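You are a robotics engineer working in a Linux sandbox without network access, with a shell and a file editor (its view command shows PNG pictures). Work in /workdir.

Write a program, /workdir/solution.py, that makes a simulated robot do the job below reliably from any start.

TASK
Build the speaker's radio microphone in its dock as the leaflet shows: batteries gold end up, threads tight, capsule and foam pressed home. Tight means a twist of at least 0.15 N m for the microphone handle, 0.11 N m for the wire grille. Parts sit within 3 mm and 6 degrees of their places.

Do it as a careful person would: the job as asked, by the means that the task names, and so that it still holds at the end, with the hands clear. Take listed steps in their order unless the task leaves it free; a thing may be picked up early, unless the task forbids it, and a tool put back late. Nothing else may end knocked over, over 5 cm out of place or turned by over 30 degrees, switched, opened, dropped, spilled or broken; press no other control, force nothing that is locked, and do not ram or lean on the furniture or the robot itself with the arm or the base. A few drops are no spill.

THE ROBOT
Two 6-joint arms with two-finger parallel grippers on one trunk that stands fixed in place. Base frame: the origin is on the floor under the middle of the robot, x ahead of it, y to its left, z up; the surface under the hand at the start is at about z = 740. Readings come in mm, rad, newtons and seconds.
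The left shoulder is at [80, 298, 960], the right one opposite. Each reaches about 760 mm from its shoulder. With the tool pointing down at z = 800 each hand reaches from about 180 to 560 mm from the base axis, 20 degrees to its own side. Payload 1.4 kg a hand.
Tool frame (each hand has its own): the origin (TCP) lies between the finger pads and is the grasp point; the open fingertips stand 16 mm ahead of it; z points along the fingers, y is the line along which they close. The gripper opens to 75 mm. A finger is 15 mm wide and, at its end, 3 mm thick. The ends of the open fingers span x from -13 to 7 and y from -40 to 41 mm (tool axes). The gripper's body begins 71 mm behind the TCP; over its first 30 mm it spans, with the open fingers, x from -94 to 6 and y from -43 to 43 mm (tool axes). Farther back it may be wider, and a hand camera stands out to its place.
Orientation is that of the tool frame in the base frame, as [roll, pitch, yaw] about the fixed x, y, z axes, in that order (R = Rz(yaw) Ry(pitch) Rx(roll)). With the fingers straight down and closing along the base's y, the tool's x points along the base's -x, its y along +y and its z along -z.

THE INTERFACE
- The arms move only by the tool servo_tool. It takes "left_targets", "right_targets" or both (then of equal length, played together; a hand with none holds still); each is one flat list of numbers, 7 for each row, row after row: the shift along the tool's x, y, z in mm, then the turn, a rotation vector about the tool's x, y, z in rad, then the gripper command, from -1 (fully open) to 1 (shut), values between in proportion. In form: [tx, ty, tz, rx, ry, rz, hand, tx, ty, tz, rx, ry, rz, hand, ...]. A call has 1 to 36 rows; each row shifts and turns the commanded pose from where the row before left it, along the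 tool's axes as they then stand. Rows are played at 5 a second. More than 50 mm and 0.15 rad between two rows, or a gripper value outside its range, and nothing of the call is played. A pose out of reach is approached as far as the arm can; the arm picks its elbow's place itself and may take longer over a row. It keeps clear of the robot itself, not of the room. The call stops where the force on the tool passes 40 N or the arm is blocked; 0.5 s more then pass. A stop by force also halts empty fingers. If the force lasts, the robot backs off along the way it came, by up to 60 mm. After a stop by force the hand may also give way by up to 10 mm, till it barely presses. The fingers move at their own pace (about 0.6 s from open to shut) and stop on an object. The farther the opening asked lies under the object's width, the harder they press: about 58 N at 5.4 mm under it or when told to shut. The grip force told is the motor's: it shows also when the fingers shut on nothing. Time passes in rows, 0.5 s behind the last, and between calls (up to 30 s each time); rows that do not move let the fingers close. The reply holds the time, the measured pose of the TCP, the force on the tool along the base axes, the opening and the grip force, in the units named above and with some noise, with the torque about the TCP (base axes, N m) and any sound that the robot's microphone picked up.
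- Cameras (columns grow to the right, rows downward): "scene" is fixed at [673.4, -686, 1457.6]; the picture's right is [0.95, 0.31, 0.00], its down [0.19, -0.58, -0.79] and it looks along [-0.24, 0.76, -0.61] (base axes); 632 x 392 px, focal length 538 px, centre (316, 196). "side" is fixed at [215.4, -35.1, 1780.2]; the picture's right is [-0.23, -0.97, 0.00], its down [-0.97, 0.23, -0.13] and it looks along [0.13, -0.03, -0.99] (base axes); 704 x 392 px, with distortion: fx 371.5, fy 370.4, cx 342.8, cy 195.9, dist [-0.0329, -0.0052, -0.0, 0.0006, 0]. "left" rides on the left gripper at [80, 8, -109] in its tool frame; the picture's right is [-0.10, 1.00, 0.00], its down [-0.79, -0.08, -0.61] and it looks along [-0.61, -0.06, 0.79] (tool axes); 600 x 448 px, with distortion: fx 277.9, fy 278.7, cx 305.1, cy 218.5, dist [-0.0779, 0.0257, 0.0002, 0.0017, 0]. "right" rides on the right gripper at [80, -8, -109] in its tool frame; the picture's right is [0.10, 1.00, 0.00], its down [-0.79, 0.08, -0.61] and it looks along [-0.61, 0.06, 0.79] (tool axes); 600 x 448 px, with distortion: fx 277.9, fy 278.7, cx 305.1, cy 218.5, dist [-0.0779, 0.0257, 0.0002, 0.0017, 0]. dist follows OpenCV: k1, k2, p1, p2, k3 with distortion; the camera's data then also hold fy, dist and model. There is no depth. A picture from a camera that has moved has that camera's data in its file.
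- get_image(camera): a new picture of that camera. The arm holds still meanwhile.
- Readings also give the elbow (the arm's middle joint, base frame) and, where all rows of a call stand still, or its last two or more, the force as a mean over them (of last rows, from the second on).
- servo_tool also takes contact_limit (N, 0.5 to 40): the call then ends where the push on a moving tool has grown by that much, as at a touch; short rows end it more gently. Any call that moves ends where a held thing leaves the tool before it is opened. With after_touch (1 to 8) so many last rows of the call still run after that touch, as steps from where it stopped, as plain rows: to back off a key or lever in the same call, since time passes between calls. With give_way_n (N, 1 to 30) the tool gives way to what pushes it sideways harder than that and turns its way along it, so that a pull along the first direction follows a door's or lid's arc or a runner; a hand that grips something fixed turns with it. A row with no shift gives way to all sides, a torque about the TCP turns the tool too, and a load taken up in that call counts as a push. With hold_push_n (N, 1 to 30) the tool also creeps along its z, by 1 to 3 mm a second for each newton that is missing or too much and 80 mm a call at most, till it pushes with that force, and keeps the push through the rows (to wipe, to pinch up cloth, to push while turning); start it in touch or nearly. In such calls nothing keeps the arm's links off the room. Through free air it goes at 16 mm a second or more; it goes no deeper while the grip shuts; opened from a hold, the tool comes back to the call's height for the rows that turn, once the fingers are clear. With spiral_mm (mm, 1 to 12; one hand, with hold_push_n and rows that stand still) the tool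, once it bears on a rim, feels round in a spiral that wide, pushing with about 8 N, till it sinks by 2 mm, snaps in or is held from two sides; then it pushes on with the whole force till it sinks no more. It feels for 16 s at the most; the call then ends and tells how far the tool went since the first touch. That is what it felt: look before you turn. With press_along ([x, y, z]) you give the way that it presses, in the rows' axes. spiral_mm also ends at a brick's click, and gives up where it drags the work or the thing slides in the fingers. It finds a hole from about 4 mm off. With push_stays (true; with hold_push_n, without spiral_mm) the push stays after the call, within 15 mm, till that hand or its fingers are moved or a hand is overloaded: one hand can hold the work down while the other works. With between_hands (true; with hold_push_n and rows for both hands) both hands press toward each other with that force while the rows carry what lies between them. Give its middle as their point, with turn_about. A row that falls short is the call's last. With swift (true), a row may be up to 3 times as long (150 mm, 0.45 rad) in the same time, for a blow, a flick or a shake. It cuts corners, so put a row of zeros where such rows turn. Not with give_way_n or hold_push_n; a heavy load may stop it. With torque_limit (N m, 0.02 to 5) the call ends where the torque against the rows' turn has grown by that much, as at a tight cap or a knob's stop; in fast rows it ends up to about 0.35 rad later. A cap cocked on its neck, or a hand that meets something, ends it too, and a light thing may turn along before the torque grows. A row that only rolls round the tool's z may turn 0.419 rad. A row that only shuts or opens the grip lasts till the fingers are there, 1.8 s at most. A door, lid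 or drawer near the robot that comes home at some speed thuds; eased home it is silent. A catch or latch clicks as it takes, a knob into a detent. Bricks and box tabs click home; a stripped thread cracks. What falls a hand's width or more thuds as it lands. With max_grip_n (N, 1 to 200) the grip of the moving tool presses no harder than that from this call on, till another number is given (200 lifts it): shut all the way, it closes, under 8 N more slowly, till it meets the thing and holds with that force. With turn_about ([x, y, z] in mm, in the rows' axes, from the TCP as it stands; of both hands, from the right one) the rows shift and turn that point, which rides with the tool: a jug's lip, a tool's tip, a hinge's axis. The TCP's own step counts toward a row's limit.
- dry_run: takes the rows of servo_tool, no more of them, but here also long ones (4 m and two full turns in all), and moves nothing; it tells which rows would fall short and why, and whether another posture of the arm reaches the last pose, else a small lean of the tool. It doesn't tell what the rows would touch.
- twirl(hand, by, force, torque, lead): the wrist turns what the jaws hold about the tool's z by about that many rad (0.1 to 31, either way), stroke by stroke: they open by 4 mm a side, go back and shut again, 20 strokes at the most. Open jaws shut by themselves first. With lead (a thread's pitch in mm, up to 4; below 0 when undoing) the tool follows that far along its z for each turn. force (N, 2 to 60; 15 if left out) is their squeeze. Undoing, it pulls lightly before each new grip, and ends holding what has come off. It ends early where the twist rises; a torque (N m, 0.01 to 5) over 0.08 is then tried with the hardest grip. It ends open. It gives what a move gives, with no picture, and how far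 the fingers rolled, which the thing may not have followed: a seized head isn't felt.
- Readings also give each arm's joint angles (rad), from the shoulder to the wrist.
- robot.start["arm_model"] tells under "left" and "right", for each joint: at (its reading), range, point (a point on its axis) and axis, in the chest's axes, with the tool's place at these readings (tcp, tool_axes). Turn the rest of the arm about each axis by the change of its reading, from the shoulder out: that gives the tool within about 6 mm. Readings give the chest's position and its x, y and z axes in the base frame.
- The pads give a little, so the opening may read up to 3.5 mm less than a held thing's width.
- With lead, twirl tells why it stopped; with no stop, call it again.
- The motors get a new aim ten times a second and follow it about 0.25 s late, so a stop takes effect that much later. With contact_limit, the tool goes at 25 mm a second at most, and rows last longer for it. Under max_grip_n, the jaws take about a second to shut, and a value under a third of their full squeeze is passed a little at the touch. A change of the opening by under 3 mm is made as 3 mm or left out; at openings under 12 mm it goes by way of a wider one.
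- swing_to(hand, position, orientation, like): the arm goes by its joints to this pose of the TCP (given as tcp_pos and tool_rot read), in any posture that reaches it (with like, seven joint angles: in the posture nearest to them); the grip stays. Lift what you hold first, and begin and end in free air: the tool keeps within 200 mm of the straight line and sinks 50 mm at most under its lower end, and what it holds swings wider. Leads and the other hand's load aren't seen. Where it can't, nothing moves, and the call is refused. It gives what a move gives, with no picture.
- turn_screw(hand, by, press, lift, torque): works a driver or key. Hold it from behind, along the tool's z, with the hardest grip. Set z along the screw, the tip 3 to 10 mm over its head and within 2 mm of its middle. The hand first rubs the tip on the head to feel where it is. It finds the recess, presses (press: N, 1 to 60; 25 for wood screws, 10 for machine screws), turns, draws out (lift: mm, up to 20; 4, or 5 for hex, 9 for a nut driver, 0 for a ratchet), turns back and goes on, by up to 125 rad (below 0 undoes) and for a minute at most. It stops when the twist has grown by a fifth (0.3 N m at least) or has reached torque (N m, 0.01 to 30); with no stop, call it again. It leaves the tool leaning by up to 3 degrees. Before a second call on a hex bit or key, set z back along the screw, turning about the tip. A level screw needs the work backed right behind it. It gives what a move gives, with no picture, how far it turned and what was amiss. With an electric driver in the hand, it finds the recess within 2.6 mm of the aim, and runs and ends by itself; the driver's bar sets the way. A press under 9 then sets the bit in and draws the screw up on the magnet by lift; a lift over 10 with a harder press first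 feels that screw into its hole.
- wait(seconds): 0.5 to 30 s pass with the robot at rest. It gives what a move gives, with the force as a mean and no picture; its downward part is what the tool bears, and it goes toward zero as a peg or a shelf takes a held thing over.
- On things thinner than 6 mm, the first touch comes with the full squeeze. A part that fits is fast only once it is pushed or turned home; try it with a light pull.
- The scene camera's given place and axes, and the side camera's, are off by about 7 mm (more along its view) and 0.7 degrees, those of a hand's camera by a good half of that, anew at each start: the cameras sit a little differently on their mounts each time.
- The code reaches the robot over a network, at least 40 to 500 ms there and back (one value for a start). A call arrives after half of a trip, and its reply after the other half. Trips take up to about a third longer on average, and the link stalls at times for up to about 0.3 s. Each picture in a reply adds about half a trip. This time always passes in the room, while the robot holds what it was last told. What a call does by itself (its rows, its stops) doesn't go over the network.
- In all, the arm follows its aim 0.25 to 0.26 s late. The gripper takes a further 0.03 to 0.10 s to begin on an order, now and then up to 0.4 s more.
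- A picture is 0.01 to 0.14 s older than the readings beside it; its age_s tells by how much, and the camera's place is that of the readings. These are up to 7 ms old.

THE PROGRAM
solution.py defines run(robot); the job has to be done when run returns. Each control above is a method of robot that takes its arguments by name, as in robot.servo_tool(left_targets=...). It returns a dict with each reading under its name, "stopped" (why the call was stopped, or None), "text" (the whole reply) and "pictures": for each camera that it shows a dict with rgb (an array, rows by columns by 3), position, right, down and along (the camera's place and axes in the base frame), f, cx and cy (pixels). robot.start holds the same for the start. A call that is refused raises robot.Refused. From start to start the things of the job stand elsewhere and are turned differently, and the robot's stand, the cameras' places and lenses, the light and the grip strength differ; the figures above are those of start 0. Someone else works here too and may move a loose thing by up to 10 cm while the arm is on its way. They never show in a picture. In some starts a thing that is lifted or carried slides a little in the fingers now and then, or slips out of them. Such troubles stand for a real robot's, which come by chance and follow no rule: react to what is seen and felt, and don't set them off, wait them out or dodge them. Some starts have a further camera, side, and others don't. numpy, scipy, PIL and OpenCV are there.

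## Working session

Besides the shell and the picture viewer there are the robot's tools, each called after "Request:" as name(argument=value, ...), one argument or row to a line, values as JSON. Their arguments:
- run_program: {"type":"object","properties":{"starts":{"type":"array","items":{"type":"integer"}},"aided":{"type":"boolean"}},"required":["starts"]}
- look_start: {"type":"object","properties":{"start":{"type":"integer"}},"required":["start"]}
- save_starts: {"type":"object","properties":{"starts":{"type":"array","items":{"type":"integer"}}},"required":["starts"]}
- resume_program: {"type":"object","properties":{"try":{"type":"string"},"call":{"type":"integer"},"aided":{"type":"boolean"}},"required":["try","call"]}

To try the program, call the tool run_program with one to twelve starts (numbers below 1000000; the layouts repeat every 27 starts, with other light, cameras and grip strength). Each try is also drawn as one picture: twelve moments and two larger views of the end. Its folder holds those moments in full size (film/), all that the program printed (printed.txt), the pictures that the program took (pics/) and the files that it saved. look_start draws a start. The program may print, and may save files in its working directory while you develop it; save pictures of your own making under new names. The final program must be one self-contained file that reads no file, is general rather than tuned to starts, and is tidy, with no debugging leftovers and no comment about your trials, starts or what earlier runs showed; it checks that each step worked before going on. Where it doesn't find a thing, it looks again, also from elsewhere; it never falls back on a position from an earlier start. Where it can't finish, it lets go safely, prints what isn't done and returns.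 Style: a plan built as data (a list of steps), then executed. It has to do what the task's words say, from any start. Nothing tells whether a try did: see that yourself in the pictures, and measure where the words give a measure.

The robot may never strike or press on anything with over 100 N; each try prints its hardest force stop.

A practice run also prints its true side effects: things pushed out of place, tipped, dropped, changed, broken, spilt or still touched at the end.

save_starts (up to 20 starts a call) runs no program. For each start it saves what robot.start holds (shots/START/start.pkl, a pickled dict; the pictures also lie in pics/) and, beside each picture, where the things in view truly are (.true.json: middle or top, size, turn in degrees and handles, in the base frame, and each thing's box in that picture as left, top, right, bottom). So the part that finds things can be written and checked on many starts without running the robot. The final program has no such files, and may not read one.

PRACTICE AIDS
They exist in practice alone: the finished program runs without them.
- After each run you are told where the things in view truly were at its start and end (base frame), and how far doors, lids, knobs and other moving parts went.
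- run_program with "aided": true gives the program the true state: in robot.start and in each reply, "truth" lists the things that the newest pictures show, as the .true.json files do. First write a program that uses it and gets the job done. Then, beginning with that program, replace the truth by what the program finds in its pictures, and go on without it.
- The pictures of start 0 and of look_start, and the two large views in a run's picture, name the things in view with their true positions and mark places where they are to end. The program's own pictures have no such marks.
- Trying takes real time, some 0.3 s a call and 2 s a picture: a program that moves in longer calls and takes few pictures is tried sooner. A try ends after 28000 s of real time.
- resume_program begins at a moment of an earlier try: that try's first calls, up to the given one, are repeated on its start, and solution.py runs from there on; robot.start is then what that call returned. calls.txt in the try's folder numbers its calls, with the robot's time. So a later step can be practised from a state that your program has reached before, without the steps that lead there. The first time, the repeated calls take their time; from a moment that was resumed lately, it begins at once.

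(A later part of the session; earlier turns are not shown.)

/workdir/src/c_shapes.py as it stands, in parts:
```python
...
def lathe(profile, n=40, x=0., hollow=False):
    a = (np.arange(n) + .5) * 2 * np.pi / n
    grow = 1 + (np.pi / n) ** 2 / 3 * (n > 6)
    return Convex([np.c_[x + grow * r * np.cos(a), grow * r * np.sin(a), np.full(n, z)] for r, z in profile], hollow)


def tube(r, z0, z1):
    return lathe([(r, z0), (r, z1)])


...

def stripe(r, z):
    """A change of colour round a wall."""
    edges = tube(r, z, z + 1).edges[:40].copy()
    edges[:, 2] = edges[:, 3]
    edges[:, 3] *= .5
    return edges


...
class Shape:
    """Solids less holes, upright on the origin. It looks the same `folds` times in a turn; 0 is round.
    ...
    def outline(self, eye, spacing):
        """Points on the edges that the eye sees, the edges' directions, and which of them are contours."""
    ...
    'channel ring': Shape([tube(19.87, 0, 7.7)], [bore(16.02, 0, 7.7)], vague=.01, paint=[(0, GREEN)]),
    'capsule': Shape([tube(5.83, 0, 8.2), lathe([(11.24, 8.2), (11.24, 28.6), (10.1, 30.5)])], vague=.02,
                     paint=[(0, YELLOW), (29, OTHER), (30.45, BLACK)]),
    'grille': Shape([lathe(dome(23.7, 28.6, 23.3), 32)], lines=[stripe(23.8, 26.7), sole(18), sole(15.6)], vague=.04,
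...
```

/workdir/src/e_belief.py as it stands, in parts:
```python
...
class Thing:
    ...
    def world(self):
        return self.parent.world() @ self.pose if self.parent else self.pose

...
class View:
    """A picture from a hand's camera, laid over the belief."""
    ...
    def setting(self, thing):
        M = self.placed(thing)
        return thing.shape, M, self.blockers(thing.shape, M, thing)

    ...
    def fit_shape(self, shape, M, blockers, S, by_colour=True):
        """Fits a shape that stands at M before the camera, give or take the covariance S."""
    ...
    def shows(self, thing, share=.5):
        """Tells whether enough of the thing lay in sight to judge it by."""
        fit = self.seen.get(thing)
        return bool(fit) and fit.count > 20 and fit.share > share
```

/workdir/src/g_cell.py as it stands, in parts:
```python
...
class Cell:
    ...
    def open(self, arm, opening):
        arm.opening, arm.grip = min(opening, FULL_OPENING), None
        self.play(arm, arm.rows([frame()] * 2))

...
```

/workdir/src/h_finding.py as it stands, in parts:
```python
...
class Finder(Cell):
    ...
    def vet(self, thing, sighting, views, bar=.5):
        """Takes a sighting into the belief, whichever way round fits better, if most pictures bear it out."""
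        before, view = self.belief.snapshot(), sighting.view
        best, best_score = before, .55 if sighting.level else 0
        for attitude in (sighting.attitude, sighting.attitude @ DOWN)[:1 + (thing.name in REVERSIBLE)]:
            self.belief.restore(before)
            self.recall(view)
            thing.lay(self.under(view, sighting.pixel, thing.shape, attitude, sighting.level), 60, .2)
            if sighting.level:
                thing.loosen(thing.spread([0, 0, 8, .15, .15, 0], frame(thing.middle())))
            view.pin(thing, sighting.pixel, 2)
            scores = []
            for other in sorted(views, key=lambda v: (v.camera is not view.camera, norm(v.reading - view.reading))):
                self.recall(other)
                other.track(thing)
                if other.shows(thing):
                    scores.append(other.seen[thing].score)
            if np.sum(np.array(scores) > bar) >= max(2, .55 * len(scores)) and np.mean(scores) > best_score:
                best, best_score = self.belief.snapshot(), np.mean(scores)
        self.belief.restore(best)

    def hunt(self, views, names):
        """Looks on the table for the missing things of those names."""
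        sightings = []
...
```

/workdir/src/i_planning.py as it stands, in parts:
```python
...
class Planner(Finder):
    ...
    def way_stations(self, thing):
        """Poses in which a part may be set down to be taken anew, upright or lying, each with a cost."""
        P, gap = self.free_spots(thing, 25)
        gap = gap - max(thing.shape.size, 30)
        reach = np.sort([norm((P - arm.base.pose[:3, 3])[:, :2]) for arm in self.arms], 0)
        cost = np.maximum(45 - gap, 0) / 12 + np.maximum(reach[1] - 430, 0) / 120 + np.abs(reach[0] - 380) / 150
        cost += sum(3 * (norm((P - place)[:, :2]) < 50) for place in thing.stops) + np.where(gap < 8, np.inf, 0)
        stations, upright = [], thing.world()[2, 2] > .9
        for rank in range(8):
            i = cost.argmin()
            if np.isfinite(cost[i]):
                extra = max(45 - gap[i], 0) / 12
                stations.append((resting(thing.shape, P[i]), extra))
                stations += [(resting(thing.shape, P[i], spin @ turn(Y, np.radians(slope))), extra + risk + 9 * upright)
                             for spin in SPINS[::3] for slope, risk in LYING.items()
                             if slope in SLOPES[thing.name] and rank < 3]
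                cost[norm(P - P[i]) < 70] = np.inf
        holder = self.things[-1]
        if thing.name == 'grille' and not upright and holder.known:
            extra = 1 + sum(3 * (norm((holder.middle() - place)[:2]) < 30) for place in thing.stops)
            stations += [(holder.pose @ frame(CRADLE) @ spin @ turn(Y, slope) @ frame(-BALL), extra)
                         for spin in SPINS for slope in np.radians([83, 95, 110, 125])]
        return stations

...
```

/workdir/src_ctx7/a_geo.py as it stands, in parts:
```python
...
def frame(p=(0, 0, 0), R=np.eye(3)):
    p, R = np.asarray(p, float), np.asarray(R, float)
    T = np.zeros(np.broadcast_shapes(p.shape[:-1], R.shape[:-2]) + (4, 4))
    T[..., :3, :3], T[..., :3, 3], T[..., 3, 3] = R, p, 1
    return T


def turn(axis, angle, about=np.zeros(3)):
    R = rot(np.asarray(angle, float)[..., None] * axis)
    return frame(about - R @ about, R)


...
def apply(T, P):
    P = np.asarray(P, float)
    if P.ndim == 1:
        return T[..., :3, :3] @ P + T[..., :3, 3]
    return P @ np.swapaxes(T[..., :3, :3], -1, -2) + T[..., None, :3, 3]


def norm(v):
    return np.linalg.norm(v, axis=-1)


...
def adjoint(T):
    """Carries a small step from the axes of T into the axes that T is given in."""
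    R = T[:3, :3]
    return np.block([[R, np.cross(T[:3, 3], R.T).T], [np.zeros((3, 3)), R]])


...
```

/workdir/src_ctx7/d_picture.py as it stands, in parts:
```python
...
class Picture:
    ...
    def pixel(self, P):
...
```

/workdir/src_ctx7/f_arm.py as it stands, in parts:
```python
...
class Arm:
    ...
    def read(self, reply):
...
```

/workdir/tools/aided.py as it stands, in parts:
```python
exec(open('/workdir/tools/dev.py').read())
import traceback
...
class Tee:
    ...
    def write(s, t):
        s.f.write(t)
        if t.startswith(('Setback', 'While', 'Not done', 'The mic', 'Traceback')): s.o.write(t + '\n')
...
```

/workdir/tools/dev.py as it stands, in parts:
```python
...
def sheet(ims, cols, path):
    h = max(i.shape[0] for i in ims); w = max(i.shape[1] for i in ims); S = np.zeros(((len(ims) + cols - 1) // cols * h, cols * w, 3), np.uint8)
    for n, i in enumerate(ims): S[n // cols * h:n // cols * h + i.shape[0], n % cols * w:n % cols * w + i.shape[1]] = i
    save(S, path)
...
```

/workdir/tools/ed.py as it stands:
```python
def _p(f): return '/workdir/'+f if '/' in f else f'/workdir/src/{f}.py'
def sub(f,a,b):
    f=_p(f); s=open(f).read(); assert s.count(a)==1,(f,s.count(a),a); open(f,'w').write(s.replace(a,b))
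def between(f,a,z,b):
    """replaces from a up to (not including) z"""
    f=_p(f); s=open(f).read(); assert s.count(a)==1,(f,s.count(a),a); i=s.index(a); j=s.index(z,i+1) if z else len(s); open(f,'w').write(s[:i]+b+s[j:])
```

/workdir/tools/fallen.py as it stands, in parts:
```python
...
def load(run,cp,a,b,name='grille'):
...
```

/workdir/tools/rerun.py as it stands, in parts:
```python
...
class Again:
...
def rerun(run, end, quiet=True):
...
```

View /workdir/view/a.png

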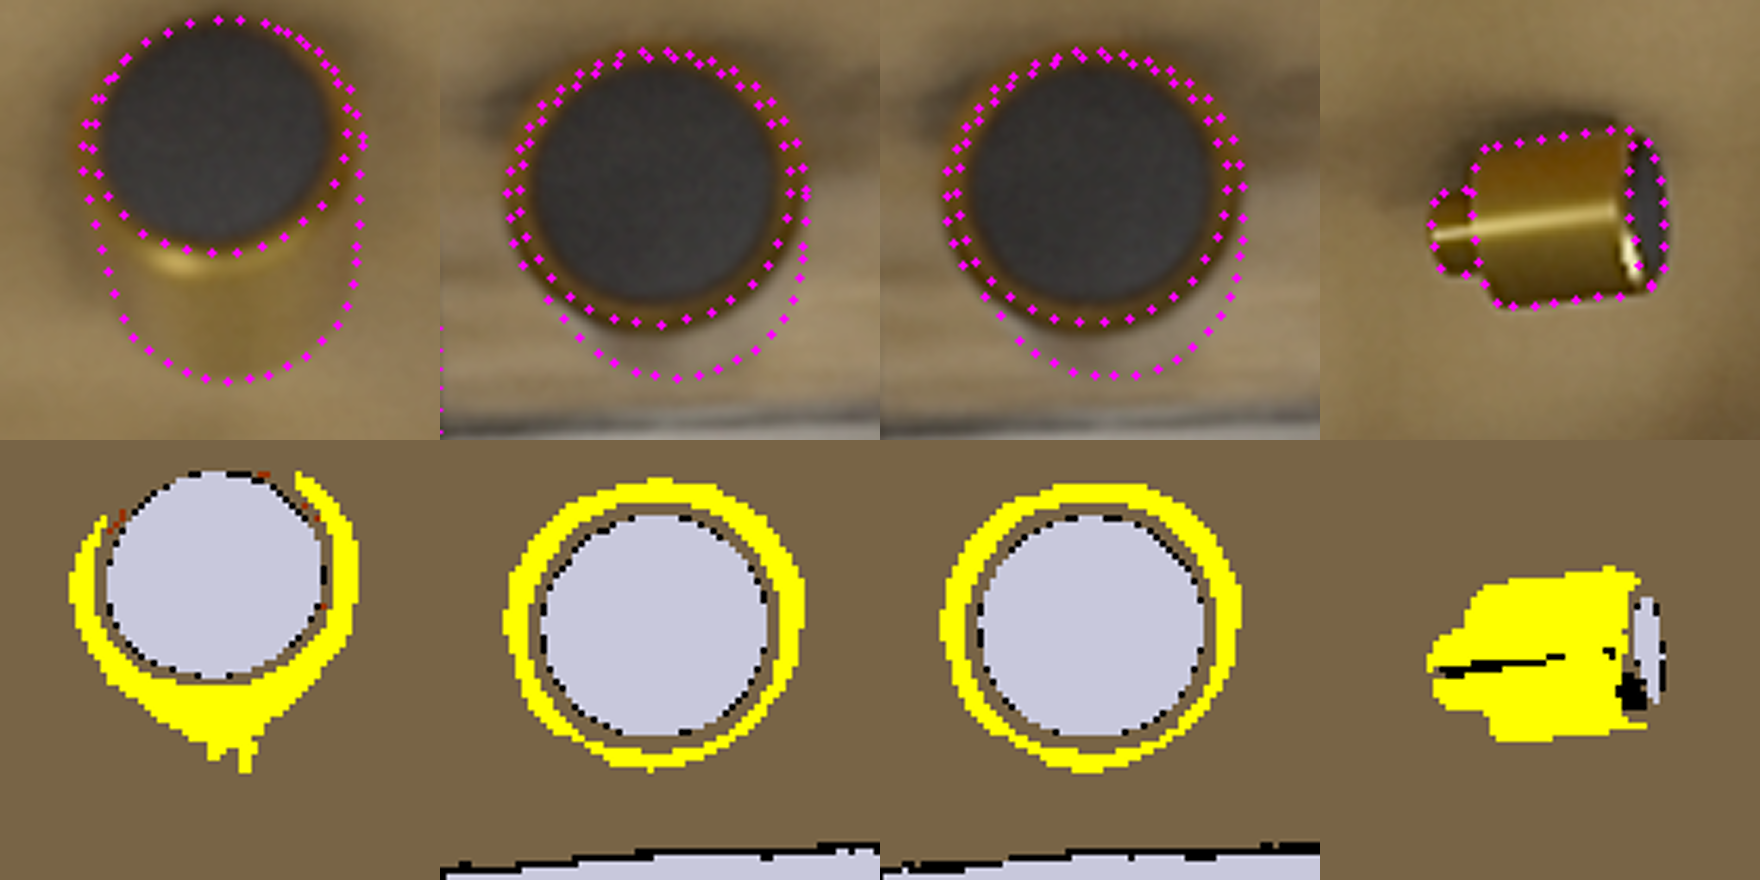

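```bash
cd /workdir && cat > tools/gather.py <<'EOF'
# gathers close views of a part from an aided run: gather.py RUN name  -> view/g_<name>_<RUN>.pkl
exec(open('/workdir/tools/rerun.py').read())
run, name = sys.argv[1:3]
L = open(f'/workdir/runs/{run}/out.txt').read().split('\n'); spans = []
cps = [(int(l.split()[2]), L[i + 1][5:]) for i, l in enumerate(L) if l.startswith('== checkpoint')]
last = int([l for l in L if l.startswith('calls')][0].split()[1]) - 1
items = []
track = View.track
def spy(v, t):
    track(v, t)
    if t.name == name and v.shows(t, .3):
        shape, M, b = v.setting(t)
        if norm(M[:3, 3]) < 260:
            p = v.picture; items.append(dict(rgb=p.rgb, f=p.focal[0], fy=p.focal[1], cx=p.centre[0] + .5, cy=p.centre[1] + .5, dist=p.lens, M=M, blockers=[(next((k for k, s in {**SHAPES, **FINGERS, 'palm': PALM}.items() if len(s.points) == len(sh.points) and np.allclose(s.points, sh.points))), B) for sh, B in b],
                C=v.camera.world(), state='held' if t.held else 'stacked' if t.stacked else 'table', score=v.seen[t].score, run=run, woods=list(v.camera.parent.woods)))
View.track = spy
for (a, step), (b, _) in list(zip(cps, cps[1:] + [(last, '')])):
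    if step == name and sum(s == name for c, s in cps if c < a) < 2: rerun(run, b)
pickle.dump(items, open(f'/workdir/view/g_{name}_{run}.pkl', 'wb')); print(run, len(items), ' '.join('%s%.2f' % (i['state'][0], i['score']) for i in items))
EOF
for r in 043_start25 043_start27 043_start31 043_start32 043_start35 043_start36; do python3 tools/gather.py $r capsule; done
```

```text
043_start25 8 t0.51 t0.18 t0.51 h0.54 h0.59 h0.63 s0.85 s0.89
043_start27 11 t0.70 t0.60 t0.63 h0.79 h0.82 h0.70 s0.78 s0.29 s0.31 s0.75 s0.61
043_start31 8 t0.45 t0.19 t0.25 t0.28 t0.42 t0.16 t0.25 t0.28
043_start32 11 t0.62 t0.24 t0.57 h0.71 h0.44 h0.66 h0.64 h0.52 h0.54 s0.80 s0.81
043_start35 15 t0.74 t0.22 t0.78 h0.84 h0.82 t0.84 t0.68 t0.24 t0.40 h0.63 h0.56 h0.64 h0.59 s0.51 s0.44
043_start36 8 t0.63 t0.34 t0.61 h0.65 h0.60 h0.56 s0.86 s0.42
```

```bash
cd /workdir && rm -f view/a.png && cat > tools/shapes.py <<'EOF'
# tries shapes on gathered views
exec(open('/workdir/tools/dev.py').read())
ALL = {**SHAPES, **FINGERS, 'palm': PALM}
class Cam:
    belief = None
    def __init__(s, C): s.C = C; s.parent = s; s.reading = None
    def world(s): return s.C
def items(name):
    out = []
    for f in sorted(glob.glob(f'/workdir/view/g_{name}_*.pkl')):
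        for d in pickle.load(open(f, 'rb')):
            d['view'] = View(Picture(d, d['woods'][:-1]), Cam(d['C']), []); d['b'] = [(ALL[k], B) for k, B in d['blockers']]; out.append(d)
    return out
def refit(d, shape, sig=(.7, .7, .7, .02, .02, .02)):
    A = adjoint(frame(shape.middle)); return d['view'].fit_shape(shape, d['M'], d['b'], A * np.square(sig) @ A.T, d['state'] != 'held')
def crop(d, shape, M, size=220, dots=True):
    pic = d['view'].picture; Q = apply(M, shape.middle); u = pic.pixel(Q); h = int(1.25 * shape.size * pic.focal[0] / Q[2])
    im = cv2.resize(cv2.getRectSubPix((255 * (pic.rgb / 255.) ** .7).astype(np.uint8), (2 * h, 2 * h), tuple(map(float, u))), (size, size), interpolation=cv2.INTER_CUBIC)
    o = d['view'].outline(shape, M, d['b'], 3.5)
    for p in o.pixels if o and dots else (): cv2.circle(im, tuple(np.round((p - u + h) * size / 2 / h - .5).astype(int)), 1, (255, 0, 255), -1)
    return im
def show(I, shape, cols=8):
    ims = []
    for n, d in I:
        f = refit(d, shape); im = crop(d, shape, d['M'] @ step(f.step)); cv2.putText(im, '%d %s %.2f' % (n, d['state'][0], f.score), (3, 14), 0, .5, (255, 255, 0), 1); ims.append(im)
    sheet(ims, cols, '/workdir/view/a.png')
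EOF
cat > /tmp/v2.py <<'EOF'
exec(open('/workdir/tools/shapes.py').read())
I = items('capsule'); print(len(I)); show(list(enumerate(I))[:61:2][:32], SHAPES['capsule'])
EOF
python3 /tmp/v2.py
```

```text
61
```

View /workdir/view/a.png

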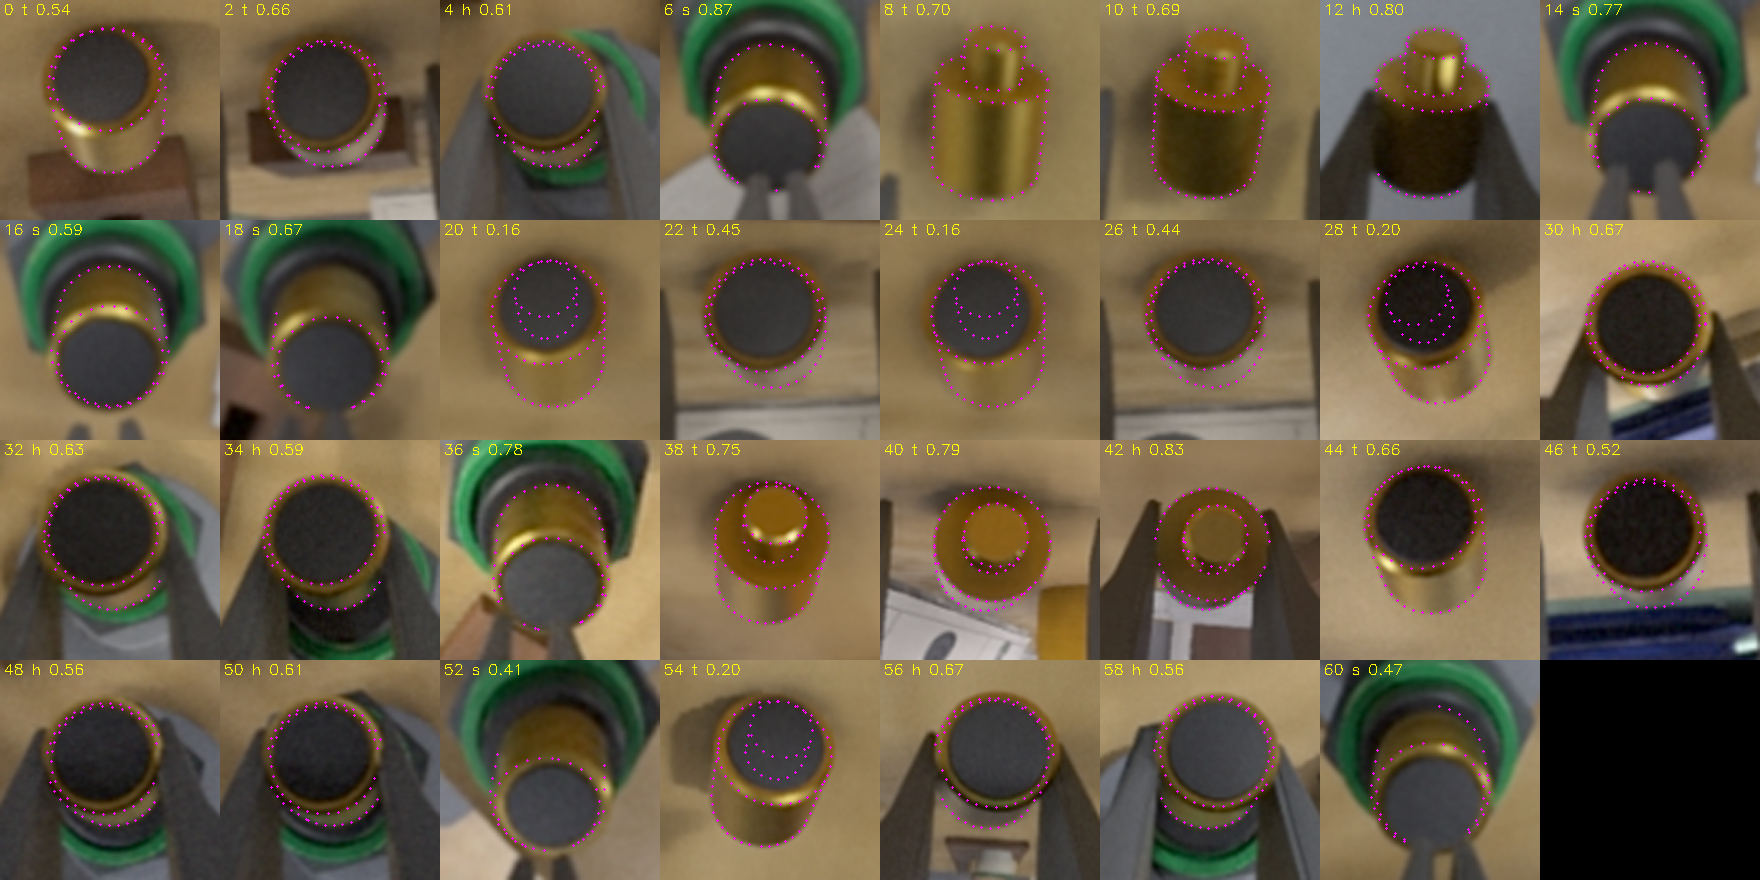

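```bash
cd /workdir && rm -f view/a.png && cat > /tmp/v3.py <<'EOF'
exec(open('/workdir/tools/shapes.py').read())
I = [d for d in items('capsule')]
I = [d for i, d in enumerate(I) if not (d['state'] == 'table' and i and I[i - 1]['state'] == 'table' and np.allclose(d['rgb'], I[i - 1]['rgb']))]
def disc(r, z):
    e = tube(r, z, z + 1).edges[:40].copy(); e[:, 3] = -e[:, 2]; return e
def make(p):
    rp, zp, r, f, top, rd, dz = p
    fil = [(r - f + f * np.cos(a), top - f + f * np.sin(a)) for a in np.linspace(0, np.pi / 2, 4)]
    return Shape([tube(rp, 0, zp), lathe([(r, zp), *fil])], lines=[disc(rd, top + dz)], vague=.02, paint=[(0, YELLOW), (top - 1.5, OTHER), (top - .05, BLACK)])
def ev(shape):
    out = []
    for d in I:
        f = refit(d, shape, (1, 1, 1, .03, .03, .03)); out.append(f.score)
    return np.array(out)
s0 = ev(SHAPES['capsule']); print(len(I), 'old %.3f min %.2f' % (s0.mean(), s0.min()))
p = np.array([5.83, 8.2, 11.24, 2., 30.5, 9.2, .1]); best = ev(make(p)).mean(); print(best)
for h in (.4, .2):
    for i in range(7):
        for sg in (1, -1):
            while True:
                q = p.copy(); q[i] += sg * h
                if q[6] < 0: break
                s = ev(make(q)).mean()
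                if s > best + .001: p, best = q, s
                else: break
    print(np.round(p, 2).tolist(), best)
s = ev(make(p)); print(np.sort(s0)[:10].round(2).tolist(), np.sort(s)[:10].round(2).tolist())
show(list(enumerate(I))[::2][:32], make(p))
EOF
time python3 /tmp/v3.py
```

```text
53 old 0.650 min 0.37
0.716643833406094
[5.83, 8.2, 11.24, 1.6, 30.5, 9.2, 0.1] 0.7232124600498474
[5.63, 8.2, 11.24, 1.6, 30.5, 9.2, 0.1] 0.7248756612484509
[0.37, 0.4, 0.46, 0.46, 0.47, 0.48, 0.49, 0.5, 0.5, 0.53] [0.51, 0.51, 0.54, 0.56, 0.57, 0.6, 0.62, 0.63, 0.63, 0.64]
real	0m22.700s
user	0m21.556s
sys	0m1.265s
```

View /workdir/view/a.png

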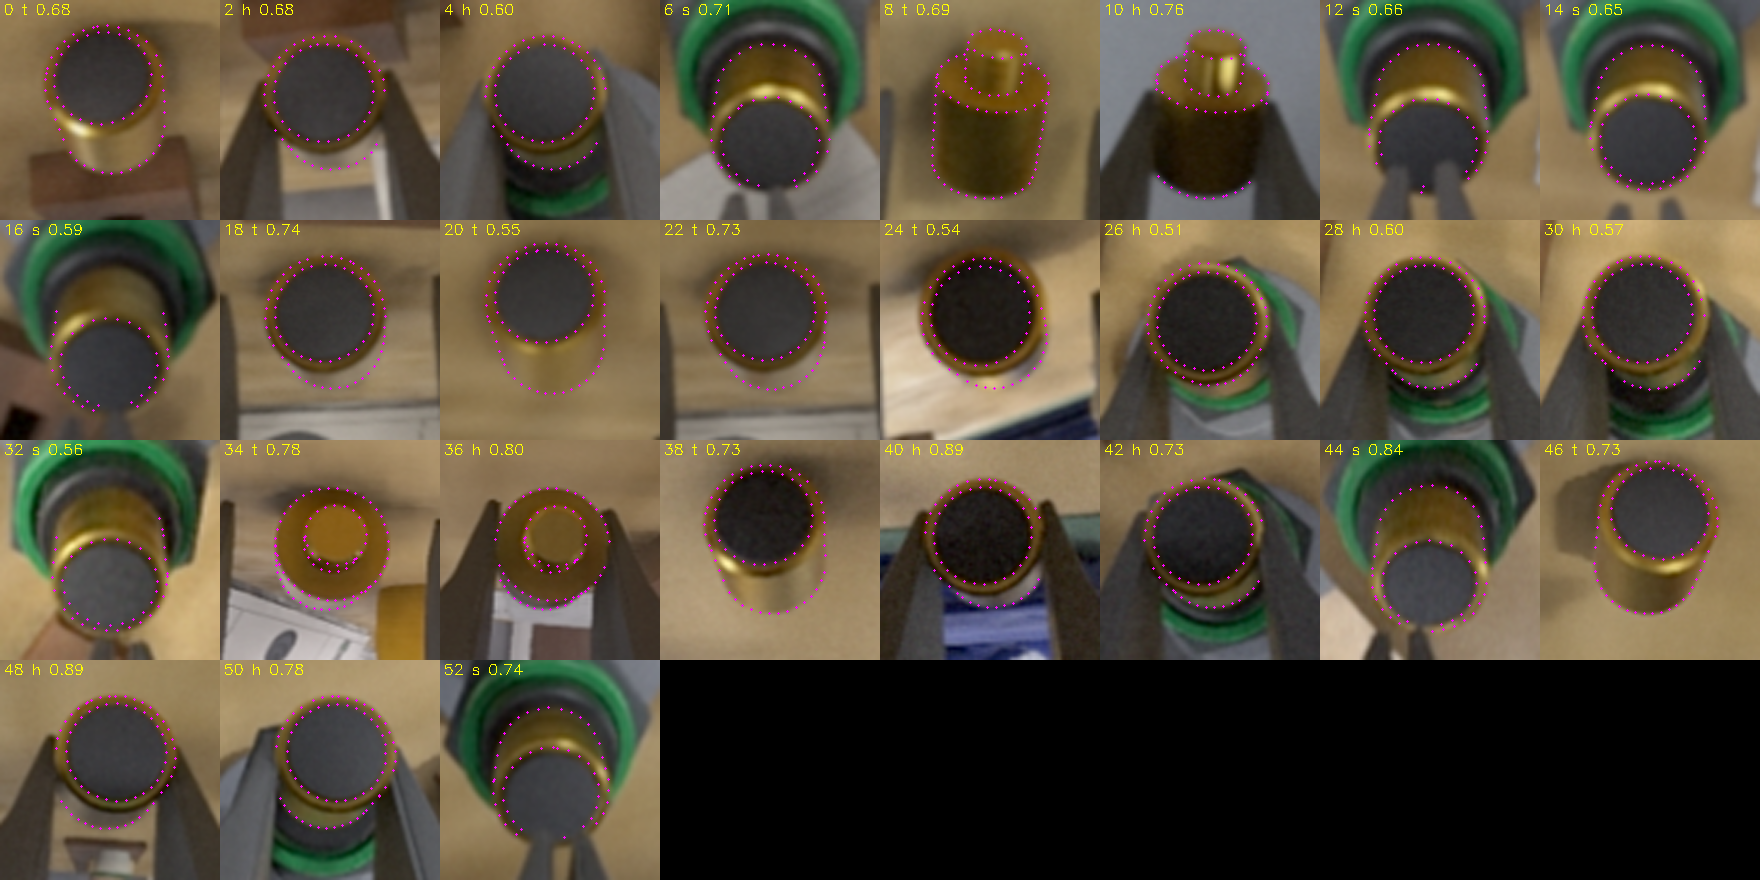

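```bash
cd /workdir && rm -f view/a.png && python3 - <<'EOF'
s = open('/tmp/v3.py').read()
a = s.index('def make(p)'); b = s.index('def ev(')
s = s[:a] + '''def make(p):
    rp, zp, r, f, top, rd, h, g = p
    def fil(r, f, top): return [(r - f + f * np.cos(a), top - f + f * np.sin(a)) for a in np.linspace(0, np.pi / 2, 4)]
    return Shape([tube(rp, 0, zp), lathe([(r, zp), *fil(r, f, top)]), lathe([(rd, top), *fil(rd, min(g, h - .1), top + h)])], vague=.02, paint=[(0, YELLOW), (top - 1.5, OTHER), (top + .05, BLACK)])
''' + s[b:]
s = s.replace("[5.83, 8.2, 11.24, 2., 30.5, 9.2, .1]", "[5.83, 8.2, 11.24, 1.6, 30.3, 9.2, 1.5, .7]").replace('range(7)', 'range(8)').replace('if q[6] < 0: break', 'if q[6] < .3 or q[7] < .1: break').replace('(.4, .2)', '(.8, .4, .2, .2)')
open('/tmp/v3.py', 'w').write(s)
EOF
time python3 /tmp/v3.py
```

```text
53 old 0.650 min 0.37
0.714307535225744
[5.83, 8.2, 11.24, 0.8, 30.3, 9.2, 1.5, 0.7] 0.7286194778335372
[5.83, 8.2, 11.24, 0.8, 30.7, 9.2, 1.5, 0.7] 0.7296319439995869
[5.83, 8.2, 11.24, 0.8, 30.7, 9.2, 1.5, 0.7] 0.7296319439995869
[5.83, 8.2, 11.24, 0.8, 30.7, 9.2, 1.5, 0.7] 0.7296319439995869
[0.37, 0.4, 0.46, 0.46, 0.47, 0.48, 0.49, 0.5, 0.5, 0.53] [0.51, 0.54, 0.58, 0.6, 0.6, 0.61, 0.62, 0.63, 0.63, 0.64]
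real	0m45.318s
user	0m44.122s
sys	0m1.315s
```

View /workdir/view/a.png

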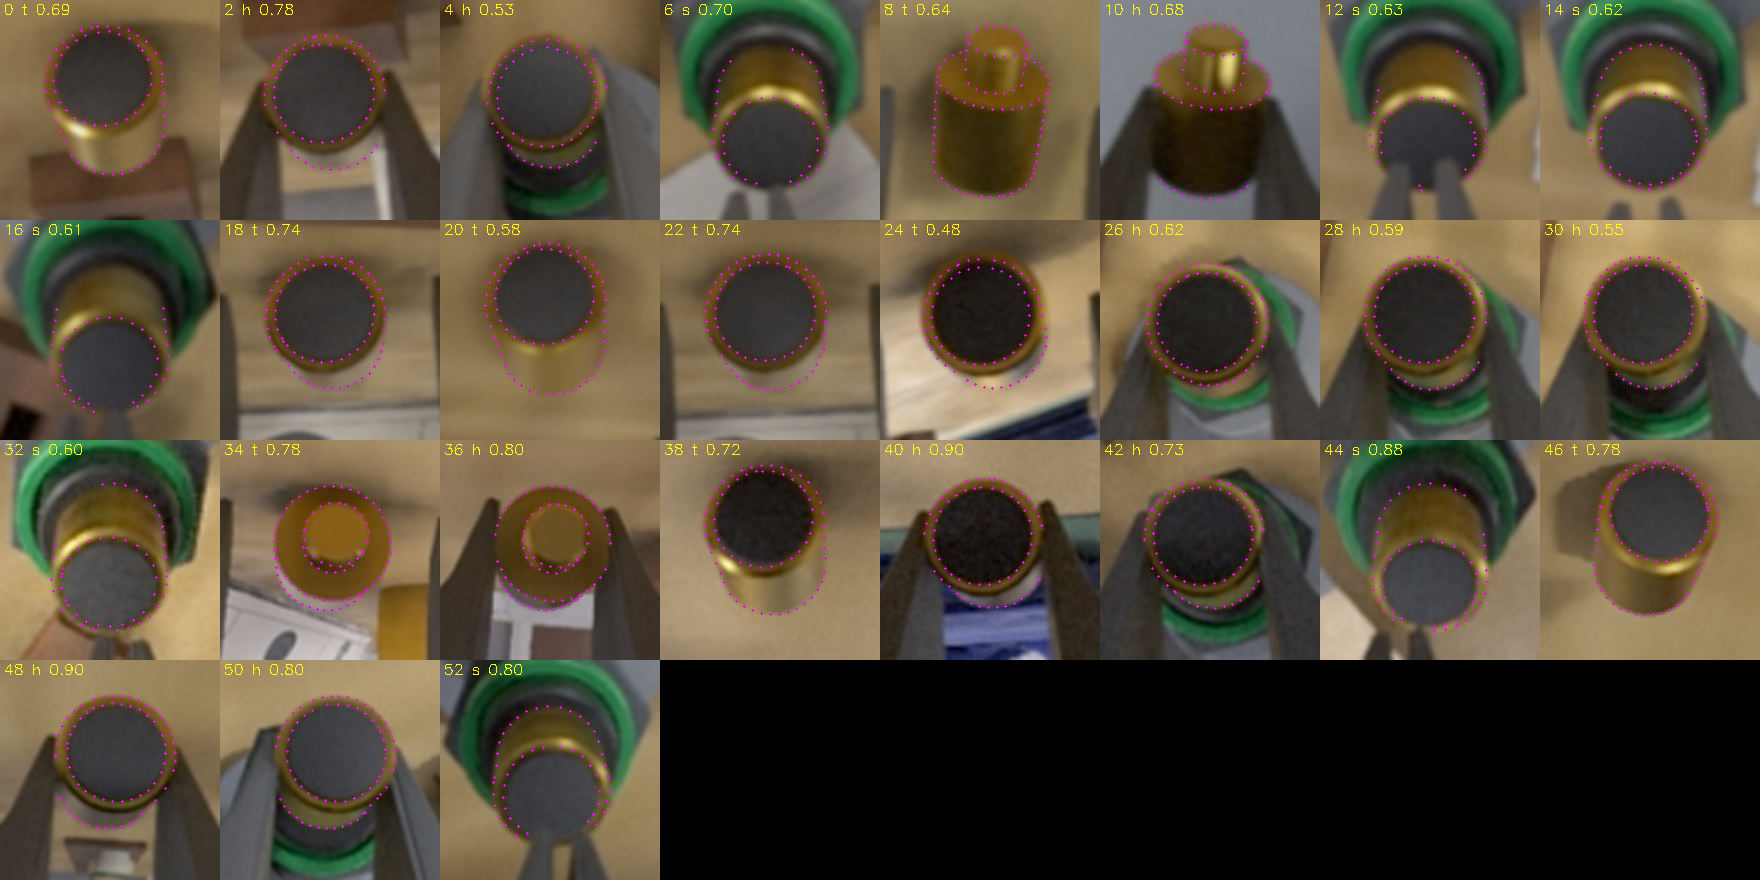

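```bash
cd /workdir && rm -f view/a.png && python3 - <<'EOF'
s = open('/tmp/v3.py').read()
a = s.index('p = np.array([5.83'); 
s = s[:a].replace('(1, 1, 1, .03, .03, .03)', '(2, 2, 2, .06, .06, .06)') + '''
res = []
for f in (.8, 1.6):
  for top in (30, 30.7):
    for rd in (8.9, 9.2, 9.5):
      for h, g in ((1.5, .3), (2.3, .3), (2.3, 1.2), (3, .3), (3, 1.2)):
        p = [5.83, 8.2, 11.24, f, top, rd, h, g]; e = ev(make(p)); res.append((e.mean(), e.min(), p))
res.sort(reverse=True)
for r in res[:8]: print('%.3f %.2f' % r[:2], r[2])
refit.__defaults__ = ((2, 2, 2, .06, .06, .06),)
show(list(enumerate(I))[::2][:16], make(res[0][2]))
'''
open('/tmp/v4.py', 'w').write(s)
EOF
time python3 /tmp/v4.py
```

```text
53 old 0.665 min 0.41
0.746 0.52 [5.83, 8.2, 11.24, 0.8, 30, 9.2, 2.3, 1.2]
0.740 0.52 [5.83, 8.2, 11.24, 0.8, 30, 9.2, 1.5, 0.3]
0.737 0.51 [5.83, 8.2, 11.24, 0.8, 30.7, 9.2, 1.5, 0.3]
0.733 0.52 [5.83, 8.2, 11.24, 0.8, 30.7, 9.2, 2.3, 1.2]
0.730 0.50 [5.83, 8.2, 11.24, 0.8, 30, 8.9, 2.3, 1.2]
0.728 0.52 [5.83, 8.2, 11.24, 1.6, 30, 9.2, 1.5, 0.3]
0.727 0.52 [5.83, 8.2, 11.24, 1.6, 30.7, 8.9, 1.5, 0.3]
0.726 0.53 [5.83, 8.2, 11.24, 1.6, 30.7, 9.2, 1.5, 0.3]
real	0m45.651s
user	0m44.473s
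sys	0m1.239s
```

View /workdir/view/a.png

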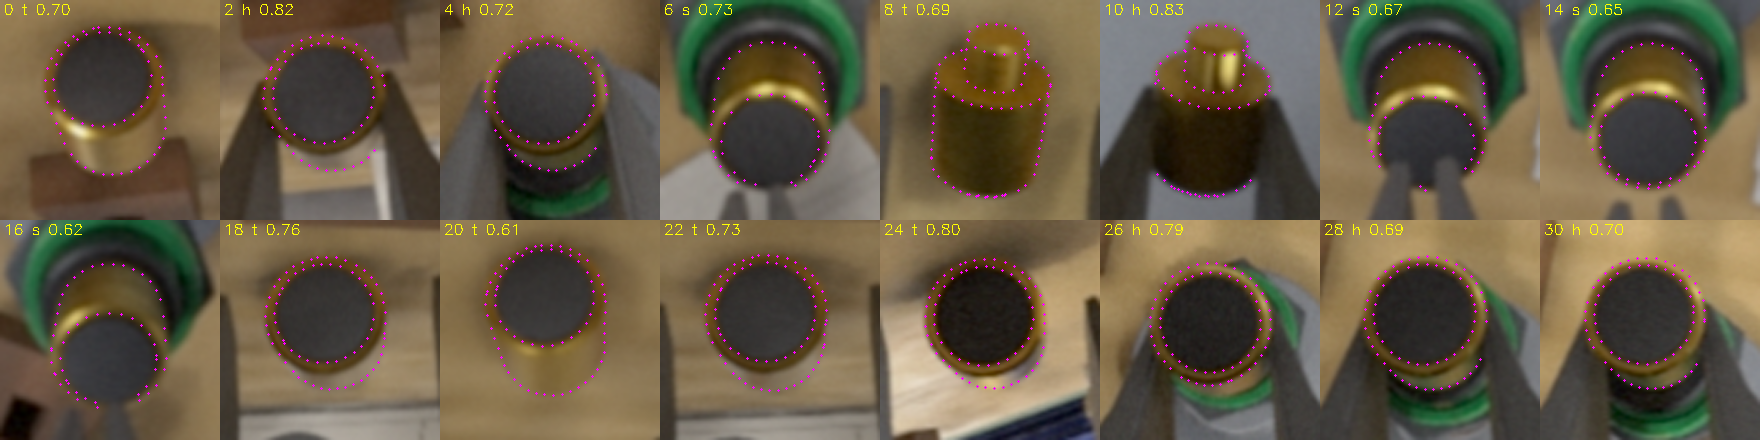

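```bash
cd /workdir && cp -r src src_run043 && cat > /tmp/e4.py <<'EOF'
exec(open('tools/ed.py').read())
sub('c_shapes', '''def stripe(r, z):''', '''def rounded(r, z0, z1, fillet):
    """A cylinder with its upper edge rounded off."""
    arc = np.linspace(0, np.pi / 2, 4)
    return lathe([(r, z0), *zip(r - fillet * (1 - np.cos(arc)), z1 - fillet * (1 - np.sin(arc)))])


def stripe(r, z):''')
sub('c_shapes', '''    'capsule': Shape([tube(5.83, 0, 8.2), lathe([(11.24, 8.2), (11.24, 28.6), (10.1, 30.5)])], vague=.02,
                     paint=[(0, YELLOW), (29, OTHER), (30.45, BLACK)]),''', '''    'capsule': Shape([tube(5.83, 0, 8.2), rounded(11.24, 8.2, 30, .8), rounded(9.2, 30, 32.3, 1.2)], vague=.02,
                     paint=[(0, YELLOW), (28.5, OTHER), (30.05, BLACK)]),''')
EOF
python3 /tmp/e4.py; grep -v checkpoint runs/043_start27/out.txt | cut -c1-190 | sed -n 1,48p
```

```text
  [26] survey: 12 views, missing []
STEP dock
  pick dock left cost 0.9 opening 75 direct True
  [32] l w75.0 dock:0.00/576/1.0 est [528.8 171.6 754.8] t0.0 y102 | [619.0, 238.0, 755.0] t0 y-76.0 z[740.0, 770.0]
Setback: the dock is not where it should be.
  [33] review at [array([528.8, 171.6, 754.8])]
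  [41] survey: 3 views, missing []
STEP dock
  pick dock left cost 3.0 opening 75 direct True
  [43] l w75.0 dock:0.62/547/1.0 est [606.9 227.8 754.8] t0.1 y120 | [619.0, 238.0, 755.0] t0 y-76.0 z[740.0, 770.0]
  [48] l w75.0 dock:0.60/474/0.9 est [607.5 227.9 754.8] t0.1 y120 | [619.0, 238.0, 755.0] t0 y-76.0 z[740.0, 770.0]
  [52] l w61.4 dock:0.58/469/0.9 est [605.4 228.5 791.7] t1.9 y120 | [615.0, 239.0, 788.0] t2 y-76.0 z[771.0, 806.0]
  [54] l w61.4 dock:0.62/469/0.9 est [374.1 369.  801.4] t0.3 y150 | [386.0, 377.0, 800.0] t0 y-46.0 z[785.0, 816.0]
  [60] l w75.0 dock:0.66/401/0.6 est [375.4 368.5 754.9] t0.1 y139 | [389.0, 377.0, 755.0] t0 y-46.0 z[740.0, 770.0]
  [61] l w75.0 dock:0.66/401/0.6 est [375.5 368.3 754.9] t0.1 y139 | [389.0, 377.0, 755.0] t0 y-46.0 z[740.0, 770.0]
STEP barrel
  pick barrel left cost 1.7 opening 56 direct True
  [63] l w55.9 barrel:0.70/223/1.0 est [527.2  18.8 778.3] t0.1 y95 | [540.0, 29.0, 778.0] t0 y96.0 z[740.0, 817.0]
Setback: something is in the way of the left hand.
  [70] review at [array([527.2,  18.8, 778.3])]
  [76] survey: 3 views, missing []
STEP barrel
  pick barrel left cost 1.7 opening 56 direct True
  [78] l w55.9 barrel:0.74/219/1.0 est [527.5  18.8 778.3] t0.0 y95 | [540.0, 29.0, 778.0] t0 y96.0 z[740.0, 817.0]
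  [81] l w55.9 barrel:0.79/274/1.0 est [527.5  18.9 778.3] t0.0 y95 | [540.0, 29.0, 778.0] t0 y96.0 z[740.0, 817.0]
  [84] l w35.2 barrel:0.73/267/1.0 est [526.1  19.6 821.8] t0.5 y96 | [539.0, 30.0, 822.0] t0 y96.0 z[784.0, 861.0]
  [86] l w35.2 barrel:0.68/259/0.9 dock:0.65/334/0.6 est [374.8 369.4 824.9] t1.0 y139 | [388.0, 378.0, 825.0] t1 y139.0 z[787.0, 864.0]
  insert barrel tip [ 1.4 -3.  41.4] slant 15
  [88] l w35.2 barrel:0.69/259/0.9 dock:0.65/345/0.6 est [375.5 367.6 812.5] t0.5 y139 | [389.0, 377.0, 813.0] t1 y139.0 z[774.0, 852.0]
  [98] l w35.2 barrel:0.69/258/0.9 dock:0.64/343/0.6 est [374.4 368.8 811.4] t0.2 y139 | [388.0, 377.0, 812.0] t1 y139.0 z[773.0, 851.0]
  [107] l w35.2 barrel:0.68/259/0.9 dock:0.65/338/0.6 est [374.9 368.5 812.1] t0.1 y138 | [388.0, 378.0, 813.0] t0 y139.0 z[774.0, 852.0]
  [117] l w35.2 barrel:0.68/259/0.9 dock:0.66/341/0.6 est [375.9 367.9 812.4] t0.1 y138 | [389.0, 377.0, 813.0] t1 y139.0 z[774.0, 851.0]
  inserted after 38 calls at [-0.5  0.4 16.2]
Setback: the part does not go in.
  [127] l w35.2 barrel:0.73/258/0.9 est [502.3 224.7 818.5] t0.6 y165 | [515.0, 234.0, 819.0] t1 y165.0 z[781.0, 858.0]
  [134] l w52.2 barrel:0.69/218/1.0 est [503.2 227.6 778.4] t0.0 y165 | [516.0, 237.0, 778.0] t0 y165.0 z[740.0, 817.0]
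  [134] review at [array([503.2, 227.6, 778.4]), array([374.8, 367.4, 760. ])]
  [192] survey: 18 views, missing []
STEP barrel
  pick barrel left cost 1.0 opening 56 direct True
  [194] l w56.1 barrel:0.81/228/1.0 est [503.  227.3 778.4] t0.1 y165 | [516.0, 237.0, 778.0] t0 y165.0 z[740.0, 817.0]
  [200] l w56.1 barrel:0.79/294/1.0 est [503.  227.3 778.4] t0.1 y165 | [516.0, 237.0, 778.0] t0 y165.0 z[740.0, 817.0]
  [203] l w35.0 barrel:0.77/261/0.9 est [503.  227.1 824.7] t0.5 y165 | [515.0, 236.0, 825.0] t0 y165.0 z[786.0, 864.0]
  [205] l w35.0 barrel:0.77/260/0.9 dock:0.59/407/0.8 est [376.4 367.9 822. ] t0.3 y136 | [389.0, 377.0, 823.0] t0 y136.0 z[784.0, 861.0]
  insert barrel tip [ 0.3 -1.  45.8] slant 1
  [207] l w35.0 barrel:0.77/259/0.9 dock:0.60/402/0.7 est [376.1 368.2 813.1] t0.1 y137 | [389.0, 377.0, 814.0] t1 y137.0 z[775.0, 853.0]
  inserted after 7 calls at [-0.6  0.5 -0.7]
  [216] l w49.9 barrel:0.70/227/1.0 est [376.1 368.8 787.6] t0.0 y136 | [389.0, 378.0, 788.0] t0 y136.0 z[749.0, 826.0]
```

```bash
cd /workdir && python3 - <<'EOF'
s = open('tools/gather.py').read()
s = s.replace("run, name = sys.argv[1:3]", "run, name = sys.argv[1:3]; steps = sys.argv[3:] or [name]; cur = []\n_init = Again.__init__\ndef init(s, *a): _init(s, *a); cur[:] = [s]\nAgain.__init__ = init")
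s = s.replace("run=run, woods", "run=run, call=cur[0].i, truth=cur[0].T.get(name), W=t.world(), woods").replace("if step == name and sum(s == name", "if step in steps and sum(s == step").replace('< 260', '< 330')
open('tools/gather.py', 'w').write(s)
EOF
for r in 043_start25 043_start27 043_start31 043_start32 043_start35 043_start36 037_start10 037_start11 037_start13 037_start14 037_start15 037_start17; do python3 tools/gather.py $r dock dock barrel 2>&1 | tail -1; done
```

```text
043_start25 15 t0.59 t0.56 t0.71 t0.59 t0.62 t0.54 t0.61 h0.62 h0.71 t0.67 t0.67 t0.61 t0.58 t0.55 t0.56
043_start27 21 t0.01 t0.00 t0.01 t0.01 t0.00 t0.63 t0.62 t0.60 h0.58 h0.62 t0.66 t0.66 t0.66 t0.65 t0.63 t0.65 t0.65 t0.60 t0.64 t0.63 t0.64
043_start31 9 t0.62 t0.58 h0.63 h0.59 t0.60 t0.59 t0.59 t0.56 t0.51
043_start32 9 t0.76 t0.75 h0.73 h0.72 t0.80 t0.79 t0.69 t0.68 t0.67
043_start35 13 t0.68 t0.63 h0.64 h0.71 t0.69 t0.71 t0.59 t0.55 t0.58 t0.67 t0.65 t0.68 t0.62
043_start36 10 t0.67 t0.69 h0.70 h0.63 t0.74 t0.74 t0.68 t0.68 t0.63 t0.65
037_start10 5 t0.70 t0.71 t0.72 t0.74 t0.69
037_start11 7 t0.71 t0.67 h0.65 h0.70 t0.77 t0.76 t0.74
037_start13 12 t0.69 t0.69 h0.72 h0.67 t0.69 t0.69 t0.63 t0.62 t0.62 t0.69 t0.67 t0.66
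037_start14 12 t0.67 t0.58 h0.62 h0.60 t0.64 t0.61 t0.50 t0.49 t0.54 t0.63 t0.55 t0.66
037_start15 17 t0.03 t0.04 t0.04 t0.01 t0.06 t0.77 t0.71 t0.67 t0.73 t0.60 h0.62 h0.70 t0.74 t0.74 t0.62 t0.63 t0.59
037_start17 6 t0.68 t0.69 t0.68 t0.71 t0.68 t0.68
```

```bash
cd /workdir && rm -f view/a.png && cat > /tmp/v5.py <<'EOF'
exec(open('/workdir/tools/shapes.py').read())
I = [d for d in items('dock') if d['score'] > .3]
D = SHAPES['dock']
SOCKET = Shape([], D.holes, folds=2, unseen=D.solids)
def yaw(W): return np.degrees(np.arctan2(W[1, 0], W[0, 0]))
def err(a): return (a + 90) % 180 - 90
ims = []; last=None
for n, d in enumerate(I):
    if not d['truth']: continue
    M = d['M']; S = np.diag([.5, .5, .3, 0, 0, .08]) ** 2; tries = []
    for a in np.radians(range(0, 180, 12)):
        f = d['view'].fit_shape(SOCKET, M @ turn(Z, a), d['b'], S, False)
        if f: tries.append((f.score, np.degrees(a + f.step[5]), f.count, f.share))
    if not tries: continue
    tries.sort(reverse=True); e0 = err(yaw(d['W']) - d['truth'][0]['yaw']); b = tries[0]
    rival = max([t[0] for t in tries if abs(err(t[1] - b[1])) > 8], default=0)
    if d['run']!=last: print('\n', d['run'], end=' '); last=d['run']
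    print('[%.0f>%.0f %.2f/%.2f n%d]' % (e0, err(e0 + b[1]), b[0], rival, b[2]), end=' ')
    if n % 7 == 0 and len(ims) < 16:
        im = crop(d, D, M); cv2.putText(im, '%d' % n, (3, 14), 0, .5, (255, 255, 0), 1); ims.append(im)
sheet(ims, 8, 'view/a.png')
EOF
python3 /tmp/v5.py
```

```text
 037_start10 [1>49 0.02/0.02 n8] [0>-1 0.87/0.33 n24] [0>3 0.90/0.34 n10] [0>0 0.96/0.31 n14] 
 037_start11 [1>0 0.84/0.20 n71] [1>0 0.69/0.14 n87] [1>1 0.74/0.15 n86] [1>0 0.57/0.13 n83] 
 037_start13 [-0>-1 0.75/0.26 n82] [-0>-1 0.68/0.27 n92] [0>0 0.64/0.27 n91] [-0>-0 0.61/0.33 n84] [-0>-0 0.72/0.21 n73] [-0>-0 0.75/0.22 n72] [-0>-1 0.74/0.26 n51] [-0>-61 0.17/0.09 n10] [-0>-2 0.77/0.22 n52] [-0>-0 0.80/0.21 n39] [-0>2 0.85/0.31 n15] 
 037_start14 [0>-0 0.65/0.18 n79] [0>-1 0.59/0.17 n91] [-1>-1 0.54/0.16 n93] [0>0 0.55/0.20 n93] [-0>-1 0.66/0.16 n80] [-0>-1 0.60/0.15 n80] [-0>-0 0.72/0.23 n32] [-0>-2 0.82/0.23 n18] 
 037_start15 [3>-0 0.95/0.74 n26] [2>1 0.86/0.47 n29] [1>-0 0.87/0.44 n44] [2>0 0.76/0.20 n70] [1>0 0.67/0.19 n78] [0>0 0.70/0.17 n77] [-0>-0 0.68/0.16 n77] [0>0 0.78/0.23 n65] [0>0 0.79/0.19 n65] [0>1 0.76/0.25 n47] [0>1 0.92/0.45 n19] 
 037_start17 [-1>-0 0.69/0.19 n81] [1>0 0.98/0.34 n14] [1>-1 0.97/0.40 n18] [1>1 0.96/0.48 n25] [1>1 0.93/0.30 n13] 
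 043_start25 [2>-1 0.88/0.22 n50] [2>2 0.82/0.19 n51] [-1>0 0.80/0.29 n51] [-1>1 0.90/0.27 n39] [-1>-1 0.90/0.41 n39] [0>-1 0.89/0.24 n53] [0>-0 0.87/0.29 n53] [0>0 0.83/0.22 n53] [1>1 0.86/0.22 n53] [-0>-0 0.88/0.20 n84] [-0>-0 0.88/0.22 n85] [-0>0 0.83/0.22 n54] [-0>-1 0.87/0.42 n25] [-0>1 0.89/0.36 n22] 
 043_start27 [17>-1 0.84/0.44 n38] [16>-0 0.86/0.20 n57] [16>-0 0.83/0.16 n57] [16>-0 0.83/0.23 n59] [16>-1 0.81/0.18 n59] [5>0 0.68/0.15 n86] [5>0 0.69/0.28 n87] [4>1 0.85/0.25 n43] [4>3 0.86/0.56 n34] [4>0 0.71/0.43 n46] [3>-1 0.71/0.29 n52] 
 043_start31 [1>1 0.65/0.15 n75] [1>1 0.64/0.26 n96] [0>0 0.60/0.28 n89] [1>1 0.63/0.29 n90] [1>1 0.68/0.17 n74] [1>1 0.67/0.18 n74] [1>0 0.86/0.24 n25] [1>1 0.90/0.34 n14] 
 043_start32 [1>1 0.81/0.24 n67] [1>2 0.74/0.21 n78] [0>1 0.75/0.21 n78] [1>1 0.82/0.24 n76] [0>1 0.80/0.27 n65] [0>0 0.84/0.29 n64] [0>-1 0.65/0.21 n53] [0>1 0.97/0.33 n14] 
 043_start35 [-0>-0 0.70/0.19 n75] [-0>-0 0.66/0.16 n93] [1>0 0.63/0.18 n91] [-0>-0 0.68/0.16 n91] [-1>-1 0.70/0.19 n72] [-0>-0 0.71/0.21 n70] [-0>0 0.66/0.46 n50] [-1>-0 0.61/0.17 n64] [-1>1 0.89/0.38 n17] [-1>0 0.91/0.24 n17] [-1>0 0.93/0.37 n16] 
 043_start36 [2>1 0.70/0.18 n72] [1>1 0.65/0.19 n85] [1>1 0.64/0.15 n86] [1>1 0.72/0.19 n86] [1>0 0.80/0.23 n72] [1>1 0.81/0.21 n71] [1>1 0.92/0.22 n28] [1>-52 0.21/0.13 n16] 
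```

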